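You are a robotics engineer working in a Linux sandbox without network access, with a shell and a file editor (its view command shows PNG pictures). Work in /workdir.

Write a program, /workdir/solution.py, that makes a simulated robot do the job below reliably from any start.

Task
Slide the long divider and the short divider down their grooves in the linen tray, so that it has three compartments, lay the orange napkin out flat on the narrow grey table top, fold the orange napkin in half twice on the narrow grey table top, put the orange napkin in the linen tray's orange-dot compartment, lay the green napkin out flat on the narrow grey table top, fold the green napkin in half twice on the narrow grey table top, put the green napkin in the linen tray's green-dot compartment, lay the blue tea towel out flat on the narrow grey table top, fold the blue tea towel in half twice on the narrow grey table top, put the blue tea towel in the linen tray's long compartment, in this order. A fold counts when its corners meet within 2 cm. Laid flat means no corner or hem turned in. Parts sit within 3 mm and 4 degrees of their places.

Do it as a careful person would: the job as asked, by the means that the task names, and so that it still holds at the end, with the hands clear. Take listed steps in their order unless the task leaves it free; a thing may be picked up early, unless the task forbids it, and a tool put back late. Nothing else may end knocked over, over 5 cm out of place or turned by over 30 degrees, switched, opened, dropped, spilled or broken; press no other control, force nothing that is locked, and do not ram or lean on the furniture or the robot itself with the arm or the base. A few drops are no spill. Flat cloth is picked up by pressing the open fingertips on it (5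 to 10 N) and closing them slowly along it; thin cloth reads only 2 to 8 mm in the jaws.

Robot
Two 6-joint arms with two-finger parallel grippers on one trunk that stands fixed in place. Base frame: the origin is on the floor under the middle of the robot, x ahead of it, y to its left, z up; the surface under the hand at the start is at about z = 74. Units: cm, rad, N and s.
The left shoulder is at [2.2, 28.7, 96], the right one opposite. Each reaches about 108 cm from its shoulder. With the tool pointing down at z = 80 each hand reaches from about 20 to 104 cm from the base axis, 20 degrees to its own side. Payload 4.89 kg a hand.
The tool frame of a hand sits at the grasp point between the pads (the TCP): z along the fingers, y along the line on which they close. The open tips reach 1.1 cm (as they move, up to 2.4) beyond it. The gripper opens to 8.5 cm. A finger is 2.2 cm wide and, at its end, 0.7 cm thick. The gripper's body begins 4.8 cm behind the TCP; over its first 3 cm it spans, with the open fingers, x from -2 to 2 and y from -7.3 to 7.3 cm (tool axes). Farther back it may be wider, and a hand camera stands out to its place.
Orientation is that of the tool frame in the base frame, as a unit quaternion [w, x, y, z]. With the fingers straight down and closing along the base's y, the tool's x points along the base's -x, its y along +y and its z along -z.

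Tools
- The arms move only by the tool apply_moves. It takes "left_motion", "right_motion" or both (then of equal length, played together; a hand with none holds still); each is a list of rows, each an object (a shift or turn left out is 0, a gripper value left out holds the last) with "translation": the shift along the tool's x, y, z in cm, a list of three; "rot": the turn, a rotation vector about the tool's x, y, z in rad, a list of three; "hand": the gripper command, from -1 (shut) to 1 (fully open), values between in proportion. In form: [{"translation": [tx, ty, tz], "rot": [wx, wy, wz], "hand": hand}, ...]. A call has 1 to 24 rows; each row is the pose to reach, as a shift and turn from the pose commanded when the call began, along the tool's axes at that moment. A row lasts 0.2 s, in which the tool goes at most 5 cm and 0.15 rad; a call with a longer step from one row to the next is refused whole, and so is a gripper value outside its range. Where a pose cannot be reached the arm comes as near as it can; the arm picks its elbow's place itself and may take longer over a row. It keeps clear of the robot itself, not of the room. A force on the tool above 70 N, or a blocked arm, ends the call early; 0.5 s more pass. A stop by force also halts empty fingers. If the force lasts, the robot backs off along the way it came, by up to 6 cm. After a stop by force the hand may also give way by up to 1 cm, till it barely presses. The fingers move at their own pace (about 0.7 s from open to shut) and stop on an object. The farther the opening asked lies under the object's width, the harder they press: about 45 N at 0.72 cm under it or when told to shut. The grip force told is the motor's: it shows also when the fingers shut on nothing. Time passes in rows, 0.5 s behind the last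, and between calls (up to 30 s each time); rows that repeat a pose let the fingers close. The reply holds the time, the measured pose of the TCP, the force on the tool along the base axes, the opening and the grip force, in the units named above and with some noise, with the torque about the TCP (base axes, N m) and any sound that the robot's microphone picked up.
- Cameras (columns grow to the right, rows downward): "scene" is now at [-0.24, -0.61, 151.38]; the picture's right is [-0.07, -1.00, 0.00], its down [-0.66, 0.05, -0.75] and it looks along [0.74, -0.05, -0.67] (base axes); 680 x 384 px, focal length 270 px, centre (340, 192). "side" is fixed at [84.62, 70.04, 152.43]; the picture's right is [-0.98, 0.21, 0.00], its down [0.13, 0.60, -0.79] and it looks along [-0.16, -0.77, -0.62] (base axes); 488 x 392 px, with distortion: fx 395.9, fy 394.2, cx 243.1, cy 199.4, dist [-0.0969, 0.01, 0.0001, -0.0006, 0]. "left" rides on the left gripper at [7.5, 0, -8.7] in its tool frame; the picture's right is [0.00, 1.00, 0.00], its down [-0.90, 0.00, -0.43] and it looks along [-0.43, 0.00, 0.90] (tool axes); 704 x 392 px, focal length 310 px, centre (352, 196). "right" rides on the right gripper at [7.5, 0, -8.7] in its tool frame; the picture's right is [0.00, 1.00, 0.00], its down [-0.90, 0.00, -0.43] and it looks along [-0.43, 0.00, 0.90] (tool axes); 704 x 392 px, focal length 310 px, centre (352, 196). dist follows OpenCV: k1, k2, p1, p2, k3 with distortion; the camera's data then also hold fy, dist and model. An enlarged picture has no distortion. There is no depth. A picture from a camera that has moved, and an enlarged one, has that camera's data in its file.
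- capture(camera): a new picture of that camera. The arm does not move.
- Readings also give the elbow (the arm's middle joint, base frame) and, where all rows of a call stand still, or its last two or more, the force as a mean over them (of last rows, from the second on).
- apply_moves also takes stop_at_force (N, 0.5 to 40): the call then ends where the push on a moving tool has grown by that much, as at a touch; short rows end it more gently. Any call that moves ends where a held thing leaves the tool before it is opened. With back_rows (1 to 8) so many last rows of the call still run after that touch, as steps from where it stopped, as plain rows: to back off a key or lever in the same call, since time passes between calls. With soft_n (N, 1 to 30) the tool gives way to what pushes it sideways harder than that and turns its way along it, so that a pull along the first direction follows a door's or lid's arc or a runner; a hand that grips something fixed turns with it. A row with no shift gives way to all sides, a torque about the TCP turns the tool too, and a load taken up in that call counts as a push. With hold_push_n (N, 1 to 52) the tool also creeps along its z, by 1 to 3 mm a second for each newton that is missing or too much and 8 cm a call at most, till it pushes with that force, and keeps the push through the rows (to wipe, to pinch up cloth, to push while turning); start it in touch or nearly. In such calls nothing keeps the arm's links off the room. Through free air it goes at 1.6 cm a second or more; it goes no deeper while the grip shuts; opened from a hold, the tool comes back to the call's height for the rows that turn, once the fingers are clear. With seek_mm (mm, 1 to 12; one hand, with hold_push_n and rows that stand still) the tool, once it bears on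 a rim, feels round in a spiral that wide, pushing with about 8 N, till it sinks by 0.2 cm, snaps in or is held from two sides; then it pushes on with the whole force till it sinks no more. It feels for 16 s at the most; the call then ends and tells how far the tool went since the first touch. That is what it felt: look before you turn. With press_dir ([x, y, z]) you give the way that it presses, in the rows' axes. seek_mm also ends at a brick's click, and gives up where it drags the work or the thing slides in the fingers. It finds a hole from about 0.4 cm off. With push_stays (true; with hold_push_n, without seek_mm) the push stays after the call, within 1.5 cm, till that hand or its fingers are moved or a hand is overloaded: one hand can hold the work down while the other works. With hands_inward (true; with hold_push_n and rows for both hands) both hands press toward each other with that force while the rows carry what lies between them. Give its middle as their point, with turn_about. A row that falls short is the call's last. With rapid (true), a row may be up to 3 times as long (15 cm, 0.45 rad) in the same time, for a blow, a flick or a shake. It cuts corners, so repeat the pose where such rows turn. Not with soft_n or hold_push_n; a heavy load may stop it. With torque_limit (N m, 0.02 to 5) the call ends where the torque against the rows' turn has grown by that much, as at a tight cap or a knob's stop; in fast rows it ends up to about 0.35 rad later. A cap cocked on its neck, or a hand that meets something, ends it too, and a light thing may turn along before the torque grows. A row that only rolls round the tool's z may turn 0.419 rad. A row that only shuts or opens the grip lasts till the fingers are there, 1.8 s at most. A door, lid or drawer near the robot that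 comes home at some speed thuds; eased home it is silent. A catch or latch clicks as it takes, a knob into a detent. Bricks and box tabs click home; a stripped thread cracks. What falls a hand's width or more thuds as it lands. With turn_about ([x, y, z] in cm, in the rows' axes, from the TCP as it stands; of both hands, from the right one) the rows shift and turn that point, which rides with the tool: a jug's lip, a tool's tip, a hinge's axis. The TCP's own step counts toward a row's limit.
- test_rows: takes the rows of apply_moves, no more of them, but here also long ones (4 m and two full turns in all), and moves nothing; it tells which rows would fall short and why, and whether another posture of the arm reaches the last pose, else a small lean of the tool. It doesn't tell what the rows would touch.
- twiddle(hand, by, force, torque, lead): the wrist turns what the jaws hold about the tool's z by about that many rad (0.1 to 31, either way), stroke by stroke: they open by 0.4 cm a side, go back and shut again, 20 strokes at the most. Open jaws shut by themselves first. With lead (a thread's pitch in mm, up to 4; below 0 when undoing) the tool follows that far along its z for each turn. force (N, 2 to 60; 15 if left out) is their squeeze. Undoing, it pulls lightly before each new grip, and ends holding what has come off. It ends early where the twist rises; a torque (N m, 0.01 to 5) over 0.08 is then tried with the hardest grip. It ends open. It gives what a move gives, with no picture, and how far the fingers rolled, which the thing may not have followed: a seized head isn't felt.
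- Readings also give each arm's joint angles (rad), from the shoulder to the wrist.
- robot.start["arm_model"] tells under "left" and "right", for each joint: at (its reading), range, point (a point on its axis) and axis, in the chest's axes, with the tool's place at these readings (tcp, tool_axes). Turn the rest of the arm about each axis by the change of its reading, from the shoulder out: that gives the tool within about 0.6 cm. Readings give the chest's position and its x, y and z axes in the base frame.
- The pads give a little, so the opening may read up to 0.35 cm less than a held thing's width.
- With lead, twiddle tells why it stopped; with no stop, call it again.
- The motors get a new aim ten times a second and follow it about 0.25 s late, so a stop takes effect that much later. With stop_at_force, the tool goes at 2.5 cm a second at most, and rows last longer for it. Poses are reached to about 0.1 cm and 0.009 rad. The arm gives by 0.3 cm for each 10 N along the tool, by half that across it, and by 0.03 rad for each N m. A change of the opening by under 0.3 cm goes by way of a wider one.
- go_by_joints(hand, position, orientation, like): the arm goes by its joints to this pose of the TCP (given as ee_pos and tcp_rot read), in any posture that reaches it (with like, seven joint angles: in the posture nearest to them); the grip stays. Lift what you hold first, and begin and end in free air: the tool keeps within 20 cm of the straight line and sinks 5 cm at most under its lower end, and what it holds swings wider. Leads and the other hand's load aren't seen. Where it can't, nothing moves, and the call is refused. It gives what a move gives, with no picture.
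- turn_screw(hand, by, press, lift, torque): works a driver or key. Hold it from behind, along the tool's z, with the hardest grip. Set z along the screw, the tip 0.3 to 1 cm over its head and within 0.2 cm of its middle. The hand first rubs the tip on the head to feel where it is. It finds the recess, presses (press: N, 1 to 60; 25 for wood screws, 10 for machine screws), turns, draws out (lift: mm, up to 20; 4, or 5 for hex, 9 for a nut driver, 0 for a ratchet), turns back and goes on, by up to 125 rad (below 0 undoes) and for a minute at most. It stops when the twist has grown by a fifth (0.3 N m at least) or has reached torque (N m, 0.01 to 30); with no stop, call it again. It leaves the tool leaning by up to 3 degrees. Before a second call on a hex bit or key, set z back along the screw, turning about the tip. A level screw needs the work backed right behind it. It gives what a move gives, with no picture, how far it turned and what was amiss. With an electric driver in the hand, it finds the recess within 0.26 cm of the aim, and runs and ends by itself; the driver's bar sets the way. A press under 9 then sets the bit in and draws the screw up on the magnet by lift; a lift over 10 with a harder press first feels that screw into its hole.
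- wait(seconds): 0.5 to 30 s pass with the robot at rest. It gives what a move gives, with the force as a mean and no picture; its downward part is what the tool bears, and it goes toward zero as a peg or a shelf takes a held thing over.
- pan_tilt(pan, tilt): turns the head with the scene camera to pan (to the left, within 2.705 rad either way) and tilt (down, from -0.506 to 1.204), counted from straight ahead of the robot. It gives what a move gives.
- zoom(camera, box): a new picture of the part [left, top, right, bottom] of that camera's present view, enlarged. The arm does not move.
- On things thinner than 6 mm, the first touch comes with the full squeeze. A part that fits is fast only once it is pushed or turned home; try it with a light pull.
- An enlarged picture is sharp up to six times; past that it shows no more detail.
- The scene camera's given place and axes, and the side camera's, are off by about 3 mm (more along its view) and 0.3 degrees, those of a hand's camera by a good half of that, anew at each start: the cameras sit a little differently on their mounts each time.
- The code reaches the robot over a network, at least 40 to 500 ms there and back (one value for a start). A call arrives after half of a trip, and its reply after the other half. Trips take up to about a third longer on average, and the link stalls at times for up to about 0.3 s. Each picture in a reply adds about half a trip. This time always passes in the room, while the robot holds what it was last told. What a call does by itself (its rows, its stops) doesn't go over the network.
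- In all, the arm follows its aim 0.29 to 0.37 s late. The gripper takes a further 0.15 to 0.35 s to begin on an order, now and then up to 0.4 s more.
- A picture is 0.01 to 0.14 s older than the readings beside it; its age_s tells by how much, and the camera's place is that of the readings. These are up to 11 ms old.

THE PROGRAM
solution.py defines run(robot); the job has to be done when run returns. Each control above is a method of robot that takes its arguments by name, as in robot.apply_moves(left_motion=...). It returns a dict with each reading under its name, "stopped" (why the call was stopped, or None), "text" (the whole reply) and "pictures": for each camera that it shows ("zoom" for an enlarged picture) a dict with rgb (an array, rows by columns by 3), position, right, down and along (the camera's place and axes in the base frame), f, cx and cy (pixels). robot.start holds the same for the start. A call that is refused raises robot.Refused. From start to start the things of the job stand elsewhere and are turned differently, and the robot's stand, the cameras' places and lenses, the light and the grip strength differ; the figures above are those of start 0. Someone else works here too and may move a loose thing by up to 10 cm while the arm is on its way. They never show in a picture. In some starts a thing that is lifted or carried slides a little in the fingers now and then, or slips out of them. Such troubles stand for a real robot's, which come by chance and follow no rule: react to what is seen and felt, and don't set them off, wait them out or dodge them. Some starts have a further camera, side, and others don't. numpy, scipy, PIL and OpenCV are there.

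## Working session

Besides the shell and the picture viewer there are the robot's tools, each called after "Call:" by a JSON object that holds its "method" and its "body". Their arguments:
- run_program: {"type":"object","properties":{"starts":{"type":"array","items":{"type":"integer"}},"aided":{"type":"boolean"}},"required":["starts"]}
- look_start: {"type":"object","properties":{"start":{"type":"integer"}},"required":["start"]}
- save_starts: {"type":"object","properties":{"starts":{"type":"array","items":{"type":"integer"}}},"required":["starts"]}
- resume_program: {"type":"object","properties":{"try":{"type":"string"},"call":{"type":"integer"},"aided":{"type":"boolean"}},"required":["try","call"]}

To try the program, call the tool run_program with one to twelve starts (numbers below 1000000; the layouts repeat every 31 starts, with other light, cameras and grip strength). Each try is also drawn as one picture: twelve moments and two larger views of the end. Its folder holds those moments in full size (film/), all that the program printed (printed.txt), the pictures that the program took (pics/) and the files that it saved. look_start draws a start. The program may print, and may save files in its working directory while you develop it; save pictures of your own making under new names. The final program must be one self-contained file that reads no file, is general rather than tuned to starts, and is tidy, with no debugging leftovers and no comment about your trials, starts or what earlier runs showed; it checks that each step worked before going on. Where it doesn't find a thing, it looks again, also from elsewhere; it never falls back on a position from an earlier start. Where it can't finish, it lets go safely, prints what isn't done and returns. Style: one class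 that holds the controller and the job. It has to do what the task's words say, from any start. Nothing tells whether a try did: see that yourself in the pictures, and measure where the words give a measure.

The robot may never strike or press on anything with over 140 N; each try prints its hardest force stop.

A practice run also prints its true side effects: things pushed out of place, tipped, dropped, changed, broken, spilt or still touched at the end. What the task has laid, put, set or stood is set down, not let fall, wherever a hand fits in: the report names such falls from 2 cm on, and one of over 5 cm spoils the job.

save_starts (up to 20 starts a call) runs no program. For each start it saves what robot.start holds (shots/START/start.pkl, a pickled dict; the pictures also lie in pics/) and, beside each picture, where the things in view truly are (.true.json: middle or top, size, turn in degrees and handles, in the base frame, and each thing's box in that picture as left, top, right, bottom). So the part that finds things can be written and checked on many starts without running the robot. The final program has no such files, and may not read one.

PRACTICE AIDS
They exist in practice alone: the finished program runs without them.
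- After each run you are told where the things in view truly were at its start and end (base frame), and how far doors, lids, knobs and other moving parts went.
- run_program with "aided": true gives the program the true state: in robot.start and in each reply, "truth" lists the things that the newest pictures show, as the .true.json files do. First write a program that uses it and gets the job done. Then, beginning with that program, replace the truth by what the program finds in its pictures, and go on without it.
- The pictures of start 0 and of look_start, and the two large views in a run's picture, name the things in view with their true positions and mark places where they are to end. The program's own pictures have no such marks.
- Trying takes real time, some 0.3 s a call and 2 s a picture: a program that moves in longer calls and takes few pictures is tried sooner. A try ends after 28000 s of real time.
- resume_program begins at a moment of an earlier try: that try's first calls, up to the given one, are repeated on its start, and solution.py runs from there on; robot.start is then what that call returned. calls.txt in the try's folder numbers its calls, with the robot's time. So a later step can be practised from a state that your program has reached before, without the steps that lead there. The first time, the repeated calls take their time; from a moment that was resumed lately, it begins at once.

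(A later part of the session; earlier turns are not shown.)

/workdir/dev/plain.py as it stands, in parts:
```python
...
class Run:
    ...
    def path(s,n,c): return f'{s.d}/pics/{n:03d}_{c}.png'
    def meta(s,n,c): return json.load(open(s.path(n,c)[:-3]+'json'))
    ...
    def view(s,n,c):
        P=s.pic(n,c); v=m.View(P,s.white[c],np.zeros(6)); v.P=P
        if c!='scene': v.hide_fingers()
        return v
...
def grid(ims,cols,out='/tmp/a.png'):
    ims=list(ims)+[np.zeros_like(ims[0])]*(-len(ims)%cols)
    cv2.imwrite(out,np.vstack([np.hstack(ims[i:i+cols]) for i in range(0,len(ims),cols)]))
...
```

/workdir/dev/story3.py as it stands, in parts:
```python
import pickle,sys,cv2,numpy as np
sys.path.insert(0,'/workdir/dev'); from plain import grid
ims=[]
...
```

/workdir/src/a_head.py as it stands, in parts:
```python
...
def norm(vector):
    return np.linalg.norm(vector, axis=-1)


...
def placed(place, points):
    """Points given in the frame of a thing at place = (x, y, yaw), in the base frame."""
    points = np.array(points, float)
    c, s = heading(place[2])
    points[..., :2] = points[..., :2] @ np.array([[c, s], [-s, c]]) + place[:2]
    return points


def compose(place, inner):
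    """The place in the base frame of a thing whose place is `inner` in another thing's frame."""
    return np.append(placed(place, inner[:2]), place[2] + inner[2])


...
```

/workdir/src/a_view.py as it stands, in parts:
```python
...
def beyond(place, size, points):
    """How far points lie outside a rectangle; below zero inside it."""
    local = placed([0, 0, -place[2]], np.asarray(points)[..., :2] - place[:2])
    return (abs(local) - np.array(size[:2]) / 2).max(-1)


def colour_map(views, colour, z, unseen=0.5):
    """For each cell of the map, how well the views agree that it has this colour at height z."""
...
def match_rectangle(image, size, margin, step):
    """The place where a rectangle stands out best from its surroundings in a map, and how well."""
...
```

```bash
cd /workdir; cut -c1-230 runs/037_start82/log.txt
```

```text
159 5 c3 p2 fit [-0.04,0.11,0.0] 0.96
159 6 c3 p2 < stand_on_table [67.5,-18.5,3.04]
178 22 c10 p5 fit [0.65,-0.13,0.0] 0.78
178 22 c10 p5 > fit_divider long
191 35 c16 p7 height -0.01 True
196 41 c18 p7 height -0.01 True
198 46 c20 p8 < press_home True
198 46 c20 p8 > fit_divider short
206 59 c24 p10 < spot_divider ([61.75,-18.25,2.98] False)
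206 59 c24 p10 > recover short (long) [61.75,-18.25,2.98]
222 75 c30 p13 plate [62.05,-18.25,74.0] [-0.07,0.05,-1.0] [-0.14,-0.99,-0.04] 0.91 ([81.6,-57.6,77.0,1.55] [61.9,-18.1,74.3,-3.09])
222 75 c30 p13 < stand_on_table [67.5,-18.5,3.04]
230 81 c32 p13 slid (0.18) (74.56) [62.05,-18.25,-3.28] [62.75,-8.25,-3.28]
238 91 c36 p15 < spot_divider ([62.25,-9.0,2.98] False)
238 91 c36 p15 > recover short (long) [62.25,-9.0,2.98]
255 103 c42 p18 plate [62.81,-7.99,74.07] [0.14,0.1,0.98] [-0.18,-0.97,0.13] 0.91 ([81.6,-57.6,77.0,1.55] [62.6,-8.4,74.3,3.0])
255 104 c42 p18 < stand_on_table [67.5,-18.5,3.04]
255 104 c42 p18 > carry [62.81,-7.99,-3.33] 4.87 -1.21 [82.17,-49.02,1.56] 72.92
264 109 c45 p18 grip r [62.99,-6.75,73.97,1.38,-0.0,0.0] F [-0.0,0.0,1.0] gap 4.85 gf 31
270 113 c47 p18 STOP stopped in row 12 (right hand): the held thing left the tool; the commanded pose is now th
270 113 c47 p18 SETBACK stopped in row 12 (right hand): the held thing left the tool; the commanded pose is now the measured one (fit_divider recover carry set_down move)
273 115 c49 p18 > fit_divider short
280 123 c53 p20 < spot_divider ([79.25,-51.75,1.58] True)
290 129 c57 p22 < find_divider None
290 129 c57 p22 > recover short (long) [79.25,-51.75,1.58]
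303 140 c63 p25 plate [81.75,-49.04,74.15] [-0.01,0.32,-0.95] [-1.0,0.01,0.01] 0.92 ([81.6,-57.6,77.0,1.55] [81.6,-48.9,74.9,-1.54])
303 141 c63 p25 < stand_on_table [67.5,-18.5,3.04]
303 141 c63 p25 > carry [81.75,-49.04,1.56] 4.74 1.21 [82.17,-49.02,1.56] 73.16
312 148 c66 p25 grip r [80.7,-49.08,74.35,-0.01,0.0,-0.0] F [-0.0,-1.0,2.0] gap 4.81 gf 31
328 169 c75 p27 < spot_divider ([79.25,-51.75,1.55] True)
337 180 c79 p29 < find_divider None
337 181 c79 p29 > recover short (long) [79.25,-51.75,1.55]
350 198 c85 p32 plate [82.17,-49.02,74.17] [-0.02,0.31,-0.95] [-1.0,-0.0,0.02] 0.92 ([81.6,-57.6,77.0,1.55] [81.9,-48.9,74.9,1.57])
350 199 c85 p32 < stand_on_table [67.5,-18.5,3.04]
350 199 c85 p32 > carry [82.17,-49.02,-4.71] 4.75 1.21 [82.17,-49.02,1.56] 73.19
359 209 c88 p32 grip r [80.96,-49.3,74.46,0.0,0.0,0.0] F [-0.0,-0.0,0.0] gap 4.84 gf 31
375 231 c97 p34 < spot_divider ([79.75,-51.75,1.58] True)
384 244 c101 p36 < find_divider None
384 244 c101 p36 > recover short (long) [79.75,-51.75,1.58]
397 263 c107 p39 plate [82.44,-49.06,74.1] [-0.02,0.33,-0.94] [-1.0,-0.01,0.02] 0.92 ([81.6,-57.6,77.0,1.55] [82.2,-49.0,74.9,1.52])
397 264 c107 p39 < stand_on_table [67.5,-18.5,3.04]
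397 264 c107 p39 > carry [82.44,-49.06,-4.71] 4.73 1.21 [82.17,-49.02,1.56] 73.13
406 276 c110 p39 grip r [81.49,-49.12,74.36,0.01,0.0,0.0] F [-0.0,0.0,1.0] gap 4.83 gf 30
422 302 c119 p41 < spot_divider ([79.25,-51.75,1.58] True)
431 315 c123 p43 < find_divider None
431 315 c123 p43 > recover short (long) [79.25,-51.75,1.58]
444 332 c129 p46 plate [81.91,-49.05,74.16] [-0.01,0.31,-0.95] [-1.0,0.01,0.01] 0.92 ([81.6,-57.6,77.0,1.55] [81.7,-48.9,74.9,1.61])
444 333 c129 p46 < stand_on_table [67.5,-18.5,3.04]
444 333 c129 p46 > carry [81.91,-49.05,1.56] 4.75 1.21 [82.17,-49.02,1.56] 73.17
453 343 c132 p46 grip r [80.76,-48.65,74.36,-0.01,0.0,0.0] F [-0.0,0.0,2.0] gap 4.79 gf 31
468 370 c141 p48 < spot_divider ([79.25,-51.75,1.55] True)
478 382 c145 p50 < find_divider None
478 383 c145 p50 > recover short (long) [79.25,-51.75,1.55]
491 398 c151 p53 plate [82.26,-49.15,74.09] [0.01,-0.32,0.95] [-1.0,0.01,0.02] 0.92 ([81.6,-57.6,77.0,1.55] [81.9,-49.0,74.9,1.57])
491 399 c151 p53 < stand_on_table [67.5,-18.5,3.04]
491 399 c151 p53 > carry [82.26,-49.15,1.57] 4.74 1.21 [82.17,-49.02,1.56] 73.11
501 407 c154 p53 grip r [80.76,-49.04,74.43,-0.01,-0.0,-0.0] F [0.0,-0.0,0.0] gap 4.82 gf 31
517 423 c163 p55 < spot_divider ([81.0,-52.0,1.55] True)
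526 430 c167 p57 < find_divider None
526 430 c167 p57 > recover short (long) [81.0,-52.0,1.55]
540 440 c173 p60 plate [82.28,-49.22,74.13] [-0.01,0.32,-0.95] [-1.0,0.0,0.02] 0.92 ([81.6,-57.6,77.0,1.55] [82.0,-49.1,74.9,1.55])
540 441 c173 p60 < stand_on_table [67.5,-18.5,3.04]
540 441 c173 p60 > carry [82.28,-49.22,1.57] 4.74 1.21 [82.17,-49.02,1.56] 73.15
548 446 c176 p60 grip r [80.99,-49.23,74.55,-0.0,0.0,-0.0] F [-0.0,0.0,-0.0] gap 4.8 gf 30
556 452 c181 p60 SETBACK the short divider does not sit in its grooves (fit_divider)
559 453 c183 p60 > fit_divider short
567 461 c187 p62 < spot_divider ([80.5,-47.75,1.52] True)
576 467 c191 p64 < find_divider None
576 468 c191 p64 > recover short (long) [80.5,-47.75,1.52]
589 478 c197 p67 plate [82.3,-49.25,74.22] [-0.02,0.28,-0.96] [-1.0,-0.0,0.02] 0.92 ([81.6,-57.6,77.0,1.55] [82.1,-49.1,74.9,1.54])
589 479 c197 p67 < stand_on_table [67.5,-18.5,3.04]
589 479 c197 p67 > stand_up short [82.3,-49.25,-4.71] 1.21
589 479 c197 p67 > carry [82.3,-49.25,-4.71] 4.8 1.21 [60.7,-3.0,0.0]
599 485 c200 p67 grip r [81.15,-49.26,74.5,0.0,0.0,0.0] F [-0.0,0.0,-0.0] gap 4.77 gf 31
617 499 c209 p67 grip r [59.54,-1.93,75.85,1.57,1.09,0.0] F [-0.0,0.0,2.0] gap 0.61 gf 30
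636 516 c219 p69 < spot_divider ([81.0,-49.0,1.58] True)
642 520 c221 p70 < find_divider ([81.93,-49.04,4.71] v)
650 525 c224 p70 grip r [81.87,-48.97,76.3,-0.01,0.0,-0.0] F [0.0,-0.0,-0.0] gap 0.6 gf 30
654 529 c228 p71 fit [-0.42,0.07,-0.0] 0.95
654 529 c228 p71 TRAY CHANGED True [-0.42,0.07,-0.0]
661 536 c232 p73 fit [-0.41,0.06,-0.0] 0.95
661 536 c232 p73 TRAY CHANGED True [-0.41,0.06,-0.0]
681 553 c249 p73 < probe_grooves None
693 562 c254 p73 height -0.02 True
698 567 c256 p73 height -0.02 True
700 569 c258 p74 < press_home True
700 569 c258 p74 > put_away orange
703 573 c261 p76 < stand_on_table [67.5,-18.5,3.04]
711 580 c264 p77 < stand_on_table [67.75,-18.25,3.04]
711 580 c264 p77 > carry [67.75,-18.25,3.04] 5.4 4.6 [81.78,-47.91,1.56]
720 586 c267 p77 grip r [67.32,-22.48,73.63,1.47,0.0,0.0] F [-1.0,-0.0,2.0] gap 5.4 gf 31
725 590 c269 p77 STOP stopped in row 13 (right hand): the held thing left the tool; the commanded pose is now th
725 590 c269 p77 SETBACK stopped in row 13 (right hand): the held thing left the tool; the commanded pose is now the measured one (put_away make_room move_stand carry set_down move)
728 592 c271 p77 > put_away orange
731 595 c274 p79 < stand_on_table None
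731 596 c274 p79 > move_heap left [95.0,27.68]
740 604 c276 p79 END
```

View /workdir/runs/037_start82/film.png

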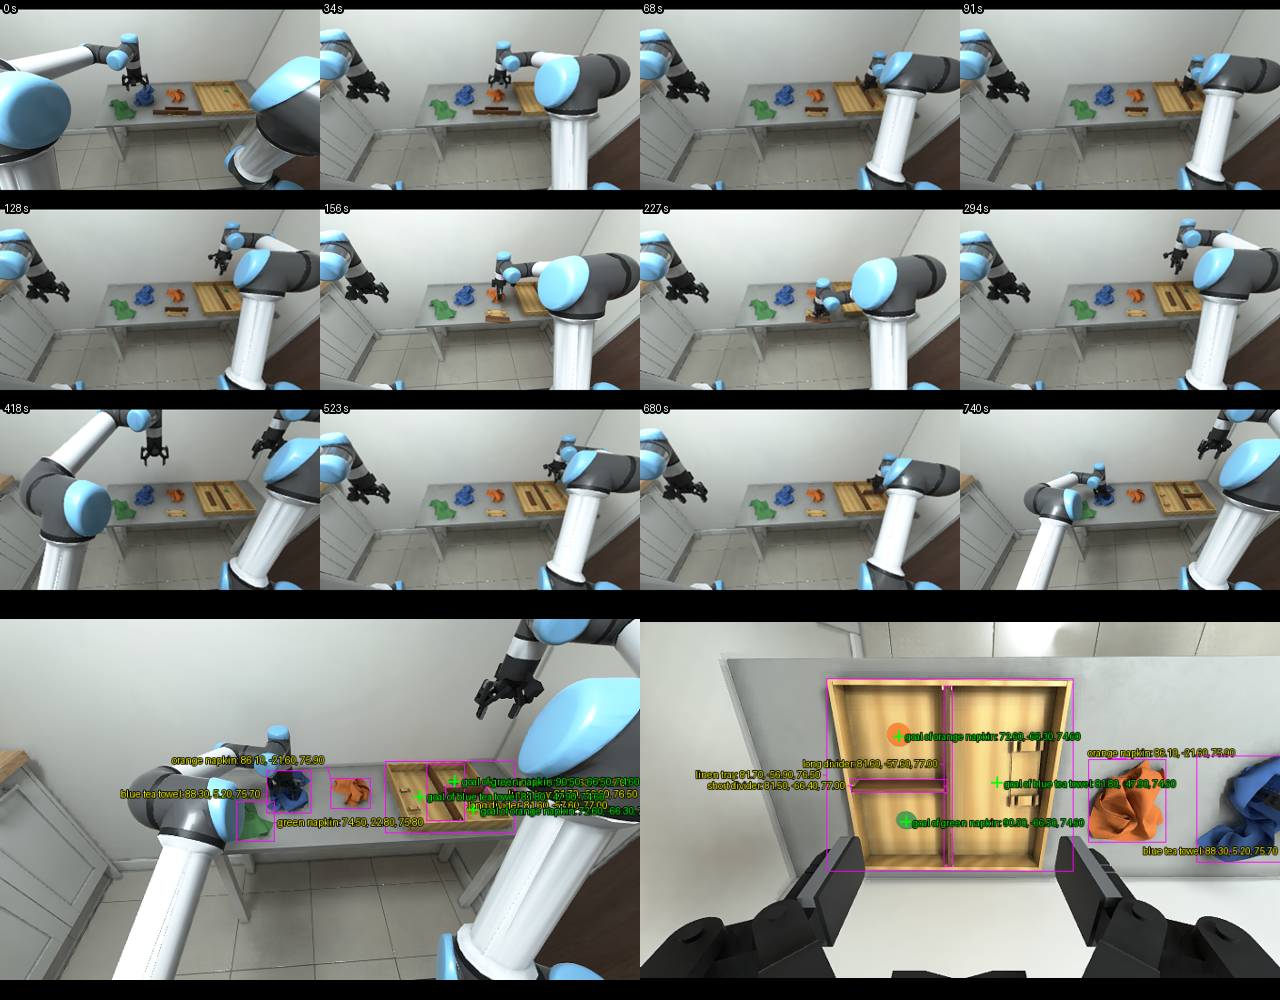

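```bash
cd /workdir && grep -H "SETBACK.*left the tool" runs/0[23]*/log.txt | sed 's/stopped in //; s/the held thing left the tool; the commanded pose is now the measured one//' | cut -c1-170; ls -d runs/0[23]* | wc -l; grep -c "> carry" runs/0[23]*/log.txt | awk -F: '{s+=$2} END{print s}'; ls runs/037_start82 | tail -8
```

```text
runs/029_start3/log.txt:262 335 c125 p31 SETBACK row 14 (right hand):  (fit_divider stand_up set_down move)
runs/030_start33/log.txt:179 151 c102 p18 SETBACK row 7 (right hand):  (put_away make_room move_stand carry set_down move)
runs/030_start35/log.txt:140 119 c95 p13 SETBACK row 20 (right hand):  (fit_divider insert_divider check_tray move)
runs/030_start35/log.txt:552 485 c322 p81 SETBACK row 3 (right hand):  (fit_divider recover carry set_down move)
runs/030_start35/log.txt:865 733 c499 p137 SETBACK row 2 (right hand):  (fit_divider recover carry set_down move)
runs/030_start35/log.txt:900 764 c520 p144 SETBACK row 1 (right hand):  (fit_divider recover carry set_down move)
runs/030_start36/log.txt:220 243 c132 p18 SETBACK row 2 (right hand):  (put_away make_room move_stand carry set_down rise move)
runs/030_start40/log.txt:105 86 c59 p13 SETBACK row 18 (right hand):  (fit_divider insert_divider check_tray move)
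runs/030_start41/log.txt:163 133 c92 p18 SETBACK row 3 (right hand):  (put_away make_room move_stand carry set_down rise move)
runs/031_start38/log.txt:207 317 c100 p26 SETBACK row 2 (right hand):  (fit_divider recover carry set_down rise move)
runs/031_start38/log.txt:255 420 c119 p30 SETBACK row 3 (right hand):  (fit_divider uncover move_heap move)
runs/031_start47/log.txt:50 53 c26 p10 SETBACK row 9 (right hand):  (fit_divider insert_divider check_tray check_tray look_from move)
runs/032_start42/log.txt:482 1220 c270 p63 SETBACK row 3 (right hand):  (spin seen view_cloth view_cloth travel move)
runs/032_start42/log.txt:868 2267 c470 p123 SETBACK row 3 (right hand):  (spin seen view_cloth view_cloth travel move)
runs/032_start43/log.txt:597 1495 c304 p73 SETBACK row 3 (right hand):  (spin seen view_cloth view_cloth travel move)
runs/032_start43/log.txt:1239 3190 c606 p159 SETBACK row 3 (right hand):  (spin seen view_cloth view_cloth travel move)
runs/032_start47/log.txt:383 979 c211 p55 SETBACK row 3 (right hand):  (spin seen view_cloth view_cloth travel move)
runs/032_start48/log.txt:433 1147 c243 p59 SETBACK row 3 (right hand):  (spin seen view_cloth view_cloth travel move)
runs/032_start48/log.txt:822 2219 c438 p117 SETBACK row 3 (right hand):  (spin seen view_cloth view_cloth travel move)
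runs/032_start51/log.txt:545 1512 c284 p73 SETBACK row 3 (right hand):  (spin seen view_cloth view_cloth travel move)
runs/032_start51/log.txt:940 2665 c482 p131 SETBACK row 3 (right hand):  (spin seen view_cloth view_cloth travel move)
runs/032_start52/log.txt:589 1433 c310 p87 SETBACK row 3 (right hand):  (spin seen view_cloth view_cloth travel move)
runs/032_start52/log.txt:911 2242 c469 p138 SETBACK row 3 (right hand):  (spin seen view_cloth view_cloth travel move)
runs/032_start54/log.txt:644 1442 c317 p75 SETBACK row 3 (right hand):  (spin seen view_cloth view_cloth travel move)
runs/032_start54/log.txt:935 2228 c453 p120 SETBACK row 3 (right hand):  (spin seen view_cloth view_cloth travel move)
runs/032_start55/log.txt:772 1933 c397 p101 SETBACK row 3 (right hand):  (seen view_cloth view_cloth travel move)
runs/032_start55/log.txt:1214 3121 c619 p168 SETBACK row 3 (right hand):  (spin seen view_cloth view_cloth travel move)
runs/032_start56/log.txt:509 1190 c248 p62 SETBACK row 3 (right hand):  (spin seen view_cloth view_cloth travel move)
runs/032_start56/log.txt:900 2191 c426 p117 SETBACK row 3 (right hand):  (spin seen view_cloth view_cloth travel move)
runs/032_start57/log.txt:1293 3188 c599 p166 SETBACK row 3 (right hand):  (spin seen view_cloth view_cloth travel move)
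runs/033_start59/log.txt:1936 4307 c841 p242 SETBACK row 13 (right hand):  (move_stand carry set_down move)
runs/033_start63/log.txt:187 255 c114 p18 SETBACK row 12 (right hand):  (put_away make_room move_stand carry set_down move)
runs/037_start82/log.txt:270 113 c47 p18 SETBACK row 12 (right hand):  (fit_divider recover carry set_down move)
runs/037_start82/log.txt:725 590 c269 p77 SETBACK row 13 (right hand):  (put_away make_room move_stand carry set_down move)
166
206
p077_right_move_stand.png
p078_left_survey.json
p078_left_survey.png
p079_right_survey.json
p079_right_survey.png
pics
printed.txt
solution.py
```

```bash
cd /workdir && sed -n 1,127p src/a_view.py; sed -n 158,233p src/a_view.py
```

```text
# ---------------------------------------------------------------- pictures

COLOURS = {                   # ranges of hue and saturation
    "wood": ((29, 66), (0.24, 0.8)),
    "brown": ((8, 29), (0.22, 0.64)),
    "orange": ((8, 30.5), (0.42, 1.0)),
    "green": ((85, 165), (0.22, 1.0)),
    "blue": ((207, 250), (0.28, 1.0)),
}
GLARING = {"orange": (0.3, 0.6), "wood": (0.6, 0.8)}   # ranges of blue to green, where red is overexposed


def white_balance(rgb):
    """Channel gains that turn the nearly grey parts of a picture grey."""
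    pixels = rgb[::3, ::3].reshape(-1, 3).astype(np.float32)
    pixels = pixels[(pixels.min(1) > 50) & (pixels.max(1) < 235)]
    gains = np.ones(3, np.float32)
    for limit in (0.3, 0.12):
        greys = pixels * gains
        greys = greys[greys.min(1) > (1 - limit) * greys.max(1)]
        if len(greys) > 100:
            gains /= np.median(greys / greys.mean(1, keepdims=True), 0)
    return gains


class View:
    """A picture with its camera. `mount` corrects the camera's place (a shift and a turn)."""

    def __init__(self, picture, white, mount):
        self.rgb = picture["rgb"].astype(np.float32) * white / 255
        smooth = cv2.GaussianBlur(self.rgb, (0, 0), 0.7)
        self.hue, self.saturation, self.value = cv2.split(cv2.cvtColor(smooth, cv2.COLOR_RGB2HSV))
        red, green, blue = cv2.split(smooth)
        self.glaring, self.blueness = red > 0.965 * white[0], blue / (green + 1e-3)
        self.tints = {"wood": np.maximum([red - green, (red + green) / 2 - blue], 0),
                      "brown": np.maximum([red - green - 0.6 * abs(green - blue)], 0)}
        self.focal = picture["f"]
        self.centre = np.array([picture["cx"], picture["cy"]]) - 0.5
        self.told_position = np.array(picture["position"], float)
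        self.told_axes = np.array([picture[k] for k in ("right", "down", "along")], float).T
        self.clear = np.ones(self.hue.shape, bool)
        self.darkest = 0.08                             # darker pixels have no colour
        self.correct(mount)

    def correct(self, mount):
        self.position = self.told_position + self.told_axes @ mount[:3]
        self.axes = self.told_axes @ Rotation.from_rotvec(mount[3:]).as_matrix()

    def project(self, points):
        local = (np.asarray(points) - self.position) @ self.axes
        return self.centre + self.focal * local[..., :2] / np.maximum(local[..., 2:], 1e-3)

    def rays(self, pixels):
        return unit(at_height((np.asarray(pixels) - self.centre) / self.focal, 1.0) @ self.axes.T)

    def on_plane(self, pixels, z):
        rays = self.rays(pixels)
        return self.position[:2] + rays[..., :2] * (z - self.position[2]) / np.minimum(rays[..., 2:], -1e-3)

    def sample(self, image, pixels, outside=0.0):
        coordinates = np.moveaxis(np.asarray(pixels)[..., ::-1], -1, 0)
        return ndimage.map_coordinates(np.asarray(image, np.float32), coordinates, order=1, cval=outside)

    def sees(self, points):
        return self.sample(self.clear, self.project(points)) > 0.5

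    def mask(self, colour):
        """The pixels of this colour; for "edge", those where the brightness changes sharply."""
        if colour == "edge":
            return ndimage.gaussian_gradient_magnitude(np.log(self.value + 0.05), 1.0) > 0.03
        (hue_from, hue_to), (least, most) = COLOURS[colour]
        mask = ((self.hue >= hue_from) & (self.hue <= hue_to) & (self.value > self.darkest)
                & (self.saturation >= least) & (self.saturation <= most))
        if colour in GLARING:
            low, high = GLARING[colour]
            return np.where(self.glaring, (self.blueness > low) & (self.blueness < high), mask)
        return mask

    def share(self, colour, points):
        """The share of these points that shows this colour."""
        return self.sample(self.mask(colour), self.project(points)).mean()

    def hide_fingers(self, shut=False):
        """Marks where a hand camera's own fingers cover the picture."""
        rays = (np.stack(np.indices(self.hue.shape)[::-1], -1) - self.centre) / self.focal
        across, down = abs(rays[..., 0]), rays[..., 1]
        if shut:
            self.clear &= down < np.clip(across - 0.1, 0.05, 0.28)
        else:
            self.clear &= (across < 0.33) | (down < np.clip(0.13 + 0.75 * (across - 0.45), 0.13, 0.42))

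    def hide_box(self, place, size, low, high):
        corners = np.concatenate([at_height(placed(place, rectangle(*size)), z) for z in (low, high)])
        hull = cv2.convexHull(self.project(corners).round().astype(np.int32))
        self.clear &= cv2.fillConvexPoly(np.zeros(self.clear.shape, np.uint8), hull, 1) == 0

    def hide_spheres(self, centres, radii):
        rays = self.rays(np.stack(np.indices(self.hue.shape)[::-1], -1))
        for offset, radius in zip(centres - self.position, radii):
            self.clear &= rays @ offset < np.sqrt(max(offset @ offset - radius ** 2, 0))


# ---------------------------------------------------------------- finding rigid things

CELL = 0.25                   # of the maps of the table
MAP_ORIGIN = np.array([52.0, -110.0])
MAP = np.stack(np.meshgrid(np.arange(240), np.arange(640), indexing="ij"), -1) * CELL + MAP_ORIGIN


def beyond(place, size, points):
    """How far points lie outside a rectangle; below zero inside it."""
    local = placed([0, 0, -place[2]], np.asarray(points)[..., :2] - place[:2])
    return (abs(local) - np.array(size[:2]) / 2).max(-1)


def colour_map(views, colour, z, unseen=0.5):
    """For each cell of the map, how well the views agree that it has this colour at height z."""
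    points = at_height(MAP, z)
    total, count = np.full(MAP.shape[:2], 0.001 * unseen), np.full(MAP.shape[:2], 0.001)
    for view in views:
        seen = view.sees(points)
        total += seen * view.sample(view.mask(colour), view.project(points))
        count += seen
    return (total / count).astype(np.float32)


def find_edges(view, colour, points, directions, reach):
    """The strongest changes of a colour within `reach` cm across an anticlockwise outline; where it
    fades counts most. Returns which points have one, its pixels, and the outline's normals there."""
    pixels = view.project(points)
    normals = unit(view.project(points + 0.1 * directions) - pixels)[:, ::-1] * [-1, 1]
    scale = view.focal / norm(points - view.position)
    offsets = np.linspace(-1, 1, 61) * (reach * scale[:, None] + 2)
    lines = pixels[:, None] + offsets[..., None] * normals[:, None]
    profiles = np.stack([view.sample(channel, lines, np.nan) for channel in view.tints[colour]], -1)
    changes = np.nan_to_num(np.gradient(profiles, axis=1)) / np.diff(offsets)[:, :1, None]
    slopes = norm(changes) * np.where(changes[..., 0] + changes[..., -1] / 2 < 0, 1, 0.3)
    peak = slopes.max(1, keepdims=True)
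    near = abs(offsets - np.take_along_axis(offsets, slopes.argmax(1)[:, None], 1)) < 2
    weights = np.maximum(slopes - 0.5 * peak, 0) * near + 1e-12
    found = (peak[:, 0] > 0.012) & (view.sample(view.clear, lines).min(1) > 0.5)
    shift = (weights * offsets).sum(1) / weights.sum(1)
    return found, (pixels + shift[:, None] * normals)[found], normals[found]


def fit_box(views, colour, place, size, low, high, reaches, slack=0.02, mount=None):
    """Refines a box's place on its edges in the views, and with it the camera's mount if one is
    given. Its size may be off by about `slack`. Returns place, size and the share of seen edges that fit."""
    def misses(values):
        result = []
        for view, points, pixels, normals in edges:
            if mount is not None:
                view.correct(values[5:])
            model = placed(values, points * [*values[3:5], 1])
            result.append(((view.project(model) - pixels) * normals).sum(1))
        return np.concatenate(result + [(values - expected) / spread[:len(values)]])

    spread = np.array([100, 100, 100, slack, slack, 0.2, 0.2, 0.3, 0.004, 0.004, 0.004])
    values = np.array([*place, *size, *([] if mount is None else mount)], float)
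    expected = np.where(np.arange(len(values)) < 5, values, 0)
    for reach in reaches:
        edges, total = [], 0
        for view in views:
            points, directions = box_outline(view, values, values[3:5], low, high)
            found, pixels, normals = find_edges(view, colour, placed(values, points),
                                                placed([0, 0, values[2]], directions), reach)
            edges.append((view, points[found] / [*values[3:5], 1], pixels, normals))
            total += view.sees(placed(values, points)).sum()
        values = least_squares(misses, values, loss="cauchy", f_scale=0.3 + 3 * reach, x_scale="jac").x
    fitting = (abs(misses(values)[:-len(values)]) < 1.2).sum() / max(total, 20)
    if mount is not None:
        mount[:] = values[5:]
    return values[:3], values[3:5], fitting


def centre_between_ends(view, place, length, z):
    """Measures both ends of a thin strip along its y. Returns its place and its length."""
    ends = []
    for side in (1, -1):
        points = at_height(placed(place, np.linspace([-0.15, length / 2], [0.15, length / 2], 5) * side), z)
        directions = at_height(np.tile(-side * heading(place[2]), (5, 1)), 0.0)
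        found, pixels, _ = find_edges(view, "brown", points, directions, 1.3)
        if not found.any():
            return place, 0.0
        ends.append(np.median((view.on_plane(pixels, z) - place[:2]) @ heading(place[2] + np.pi / 2)))
    return compose(place, (0, np.mean(ends), 0)), ends[0] - ends[1]


def measure_upright(view, divider, place):
    """The exact place of an upright divider (any ribs toward its -x) seen from above, or None."""
    z = DIVIDER_TOP_Z - DIVIDER_CHAMFER
    place, size, fitting = fit_box([view], "brown", place, divider.size, z, z, (1.5, 1.5, 0.5, 0.25), 0.5)
    leaning = (size[0] - divider.size[0]) / 2
    place, length = max((centre_between_ends(view, compose(place, (x, 0, 0)), size[1], z)
                         for x in (-leaning, leaning)), key=lambda result: result[1])
    if fitting < 0.5 or size[0] < 0.3 or abs(length / divider.size[1] - 1) > 0.03:
        return None
    lines = [at_height(placed(place, np.linspace([x, -1.3], [x, 1.3], 21)), DIVIDER_TOP_Z) for x in (-0.65, 0.65)]
    contrasts = [np.ptp(view.sample(view.value, view.project(line))) for line in lines]
    return place + [0, 0, np.pi * np.argmax(contrasts)]
```

```bash
cd /workdir && cat > dev/standscore.py <<'E'
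import sys; sys.path.insert(0,'/workdir/dev'); from plain import *
def score(view,tray,cloth,margin):
    middle=m.compose(tray,cloth.compartment)
    edges=(m.colour_map([view],'edge',m.TRAY_FLOOR_Z+1.2,0)>0.6)&(m.beyond(middle,cloth.room,m.MAP)<-margin)
    p,s=m.match_rectangle(edges.astype(np.float32),m.STAND_SIZE,0.4,0.08)
    return p,s,edges
ims=[]
for st in sys.argv[1:]:
    R=Run('036_start'+st); tray=R.b.tray
    for n,c in R.pics:
        if c!='right': continue
        P=R.meta(n,c); pos=np.array(P['position'])
        if pos[2]>112 or m.beyond(tray,m.TRAY_SIZE,pos)>3 or n<14: continue
        v=R.view(n,c)
        for cloth in m.CLOTHS:
            mid=m.compose(tray,cloth.compartment)
            if m.norm(mid[:2]-pos[:2])>10: continue
            out=[]
            for margin in (2.5,1.0):
                p,s,e=score(v,tray,cloth,margin); out+=[round(float(s),2),m.placed([0,0,-mid[2]],p[:2]-mid[:2]).round(1)]
            print(st,n,cloth.colour,round(pos[2]),*out,flush=True)
            i,j=((mid[:2]-m.MAP_ORIGIN)/m.CELL).astype(int)
            im=np.pad(e,80)[i:i+160,j:j+160].astype(np.uint8)*255; im=cv2.cvtColor(im,cv2.COLOR_GRAY2BGR); cv2.putText(im,f'{st} {n}',(2,14),0,0.5,(0,0,255),1); ims.append(im)
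grid(ims,10)
E
time python3 dev/standscore.py 83 84 85 86 88 89 99; cat runs/037_start82/p079_right_survey.json | head -c 600
```

```text
83 108 orange 110 0.06 [-1.7  6.4] 0.29 [-0.2  4.7]
83 271 orange 106 0.24 [3.9 1. ] 0.43 [5.1 0.3]
83 278 orange 110 0.04 [4.5 1.1] 0.23 [-5.2 -0. ]
83 430 green 106 0.37 [3.4 1. ] 0.49 [-0.1  5. ]
83 436 green 110 0.06 [-1.3  3.8] 0.27 [-0.2  4.7]
83 1354 blue 106 0.31 [-0.4 -0.5] 0.37 [-0.2 14.1]
83 1382 green 112 0.0 [-27.3 -37. ] 0.0 [-27.3 -37. ]
83 1389 blue 110 0.22 [-0.7 12.4] 0.46 [ 0. 14.]
84 102 green 110 0.08 [-1.1  0.1] 0.28 [-7.1 -0.4]
84 295 orange 106 0.11 [-5.5 -0.3] 0.39 [-6.5 -0.8]
84 301 orange 110 0.03 [4.5 1.3] 0.25 [-0.2 -5. ]
84 649 green 106 0.3 [-0.6  4.4] 0.46 [-0.4  5.4]
84 655 green 110 0.02 [-0.2 -9.1] 0.24 [-0.  -5.1]
84 861 blue 106 0.32 [0.3 0.1] 0.32 [0.3 0.1]
84 897 blue 110 0.23 [-0.7  8.1] 0.32 [  0.2 -13.9]
85 54 blue 110 0.01 [  1.6 -15.5] 0.29 [  0.6 -13.9]
85 111 green 110 0.1 [3.1 1.2] 0.34 [ 5.1 -0.1]
85 400 orange 106 0.11 [ 0.8 -3.4] 0.35 [ 0.3 -5. ]
85 406 orange 109 0.07 [-5.2 -1.7] 0.2 [4.9 0.2]
85 558 green 106 0.27 [0. 0.] 0.38 [-4.9 -1.2]
85 564 green 109 0.05 [-5.3 -2. ] 0.24 [-5.3  0. ]
85 797 blue 106 0.32 [0.2 0.4] 0.32 [0.2 0.4]
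85 809 blue 106 0.3 [0.2 0.4] 0.3 [0.2 0.4]
85 846 blue 110 0.18 [-0.   7.5] 0.36 [  0.4 -13.9]
86 117 green 110 0.1 [-2.9 -1.3] 0.32 [-4.9 -0.1]
86 294 orange 106 0.14 [-0.9 -5.2] 0.39 [-5.1  0. ]
86 300 orange 110 0.05 [ 4.2 -1.5] 0.21 [ 0.1 -4.7]
86 497 green 106 0.3 [1.1 3.7] 0.49 [-0.4  4.9]
86 503 green 110 0.05 [ 5.3 -1.4] 0.27 [-0.2 -5.6]
86 676 blue 106 0.32 [-0.4  0.4] 0.32 [-0.4  0.4]
86 713 blue 110 0.2 [-1.1  8.4] 0.34 [ -0.2 -14.1]
88 68 blue 103 0.17 [-0.5 -7.7] 0.17 [  1.9 -11.1]
88 184 blue 103 0.2 [ 0.2 -2. ] 0.2 [ 0.2 -2. ]
88 216 green 110 0.09 [-1.  -0.1] 0.3 [-7.  -0.1]
88 484 orange 106 0.19 [-1.2  4.8] 0.4 [-1.2  5. ]
88 491 orange 110 0.1 [1.1 5.2] 0.25 [-0.1 -5.3]
88 682 green 106 0.34 [-0.1  3.6] 0.49 [-0.1  4.6]
88 689 green 110 0.01 [ 8.3 -4.2] 0.25 [-0.1  5.1]
88 862 blue 106 0.29 [-0.2  0.3] 0.29 [-0.2  0.3]
88 898 blue 110 0.21 [-0.1  8. ] 0.28 [  0.5 -15. ]
89 119 green 110 0.07 [-3.1 -0.4] 0.29 [-5.1  0. ]
89 354 orange 105 0.12 [ 0.1 -4.7] 0.34 [-5.3 -0.1]
89 364 orange 110 0.05 [ 4.2 -0.9] 0.24 [ 0.1 -5. ]
89 519 green 106 0.32 [-2.9  3.8] 0.41 [-4.8  0. ]
89 525 green 110 0.07 [-1.2  4.9] 0.21 [-0.2  4.9]
89 720 blue 106 0.29 [0.2 0.5] 0.29 [0.2 0.5]
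89 757 blue 110 0.2 [0.7 7.2] 0.38 [  0.1 -14.3]
99 125 green 110 0.07 [-4.1 -2.9] 0.27 [-6.8 -0.6]
99 313 orange 105 0.16 [1.2 3.4] 0.34 [-5.1  0.1]
99 320 orange 110 0.06 [-4.8  1.2] 0.26 [-4.8  0.1]
99 452 green 106 0.34 [-3.4  3.6] 0.52 [-4.9  0. ]
99 458 green 110 0.06 [-1.1  5. ] 0.28 [0.2 4.7]
99 742 blue 106 0.31 [ 0.3 -0.1] 0.31 [ 0.3 -0.1]
99 778 blue 110 0.23 [0.  7.2] 0.37 [ -0.1 -14.4]
{"position": [61.29, -55.12, 125.83], "right": [0.0036, 1.0, 0.0011], "down": [0.9034, -0.0037, 0.4287], "along": [0.4287, -0.0005, -0.9034], "f": 310.1, "cx": 352.0, "cy": 196.0, "age_s": 0.023, "truth": {"linen tray": {"name": "linen tray", "centre": [81.7, -56.9, 76.5], "size": [38.0, 36.8, 5.0], "yaw": 89.0, "tilt": 0, "foot_top_z": [74.0, 79.0]}, "long divider": {"name": "long divider", "centre": [81.6, -57.6, 77.0], "size": [1.2, 35.0, 4.8], "yaw": 89.0, "tilt": 0, "foot_top_z": [74.6, 79.4]}, "short divider": {"name": "short divider", "centre": [81.5, -66.4, 77.0], "size": [0.6, 17.3, 4
real	0m40.014s
user	0m39.606s
sys	0m0.344s
```

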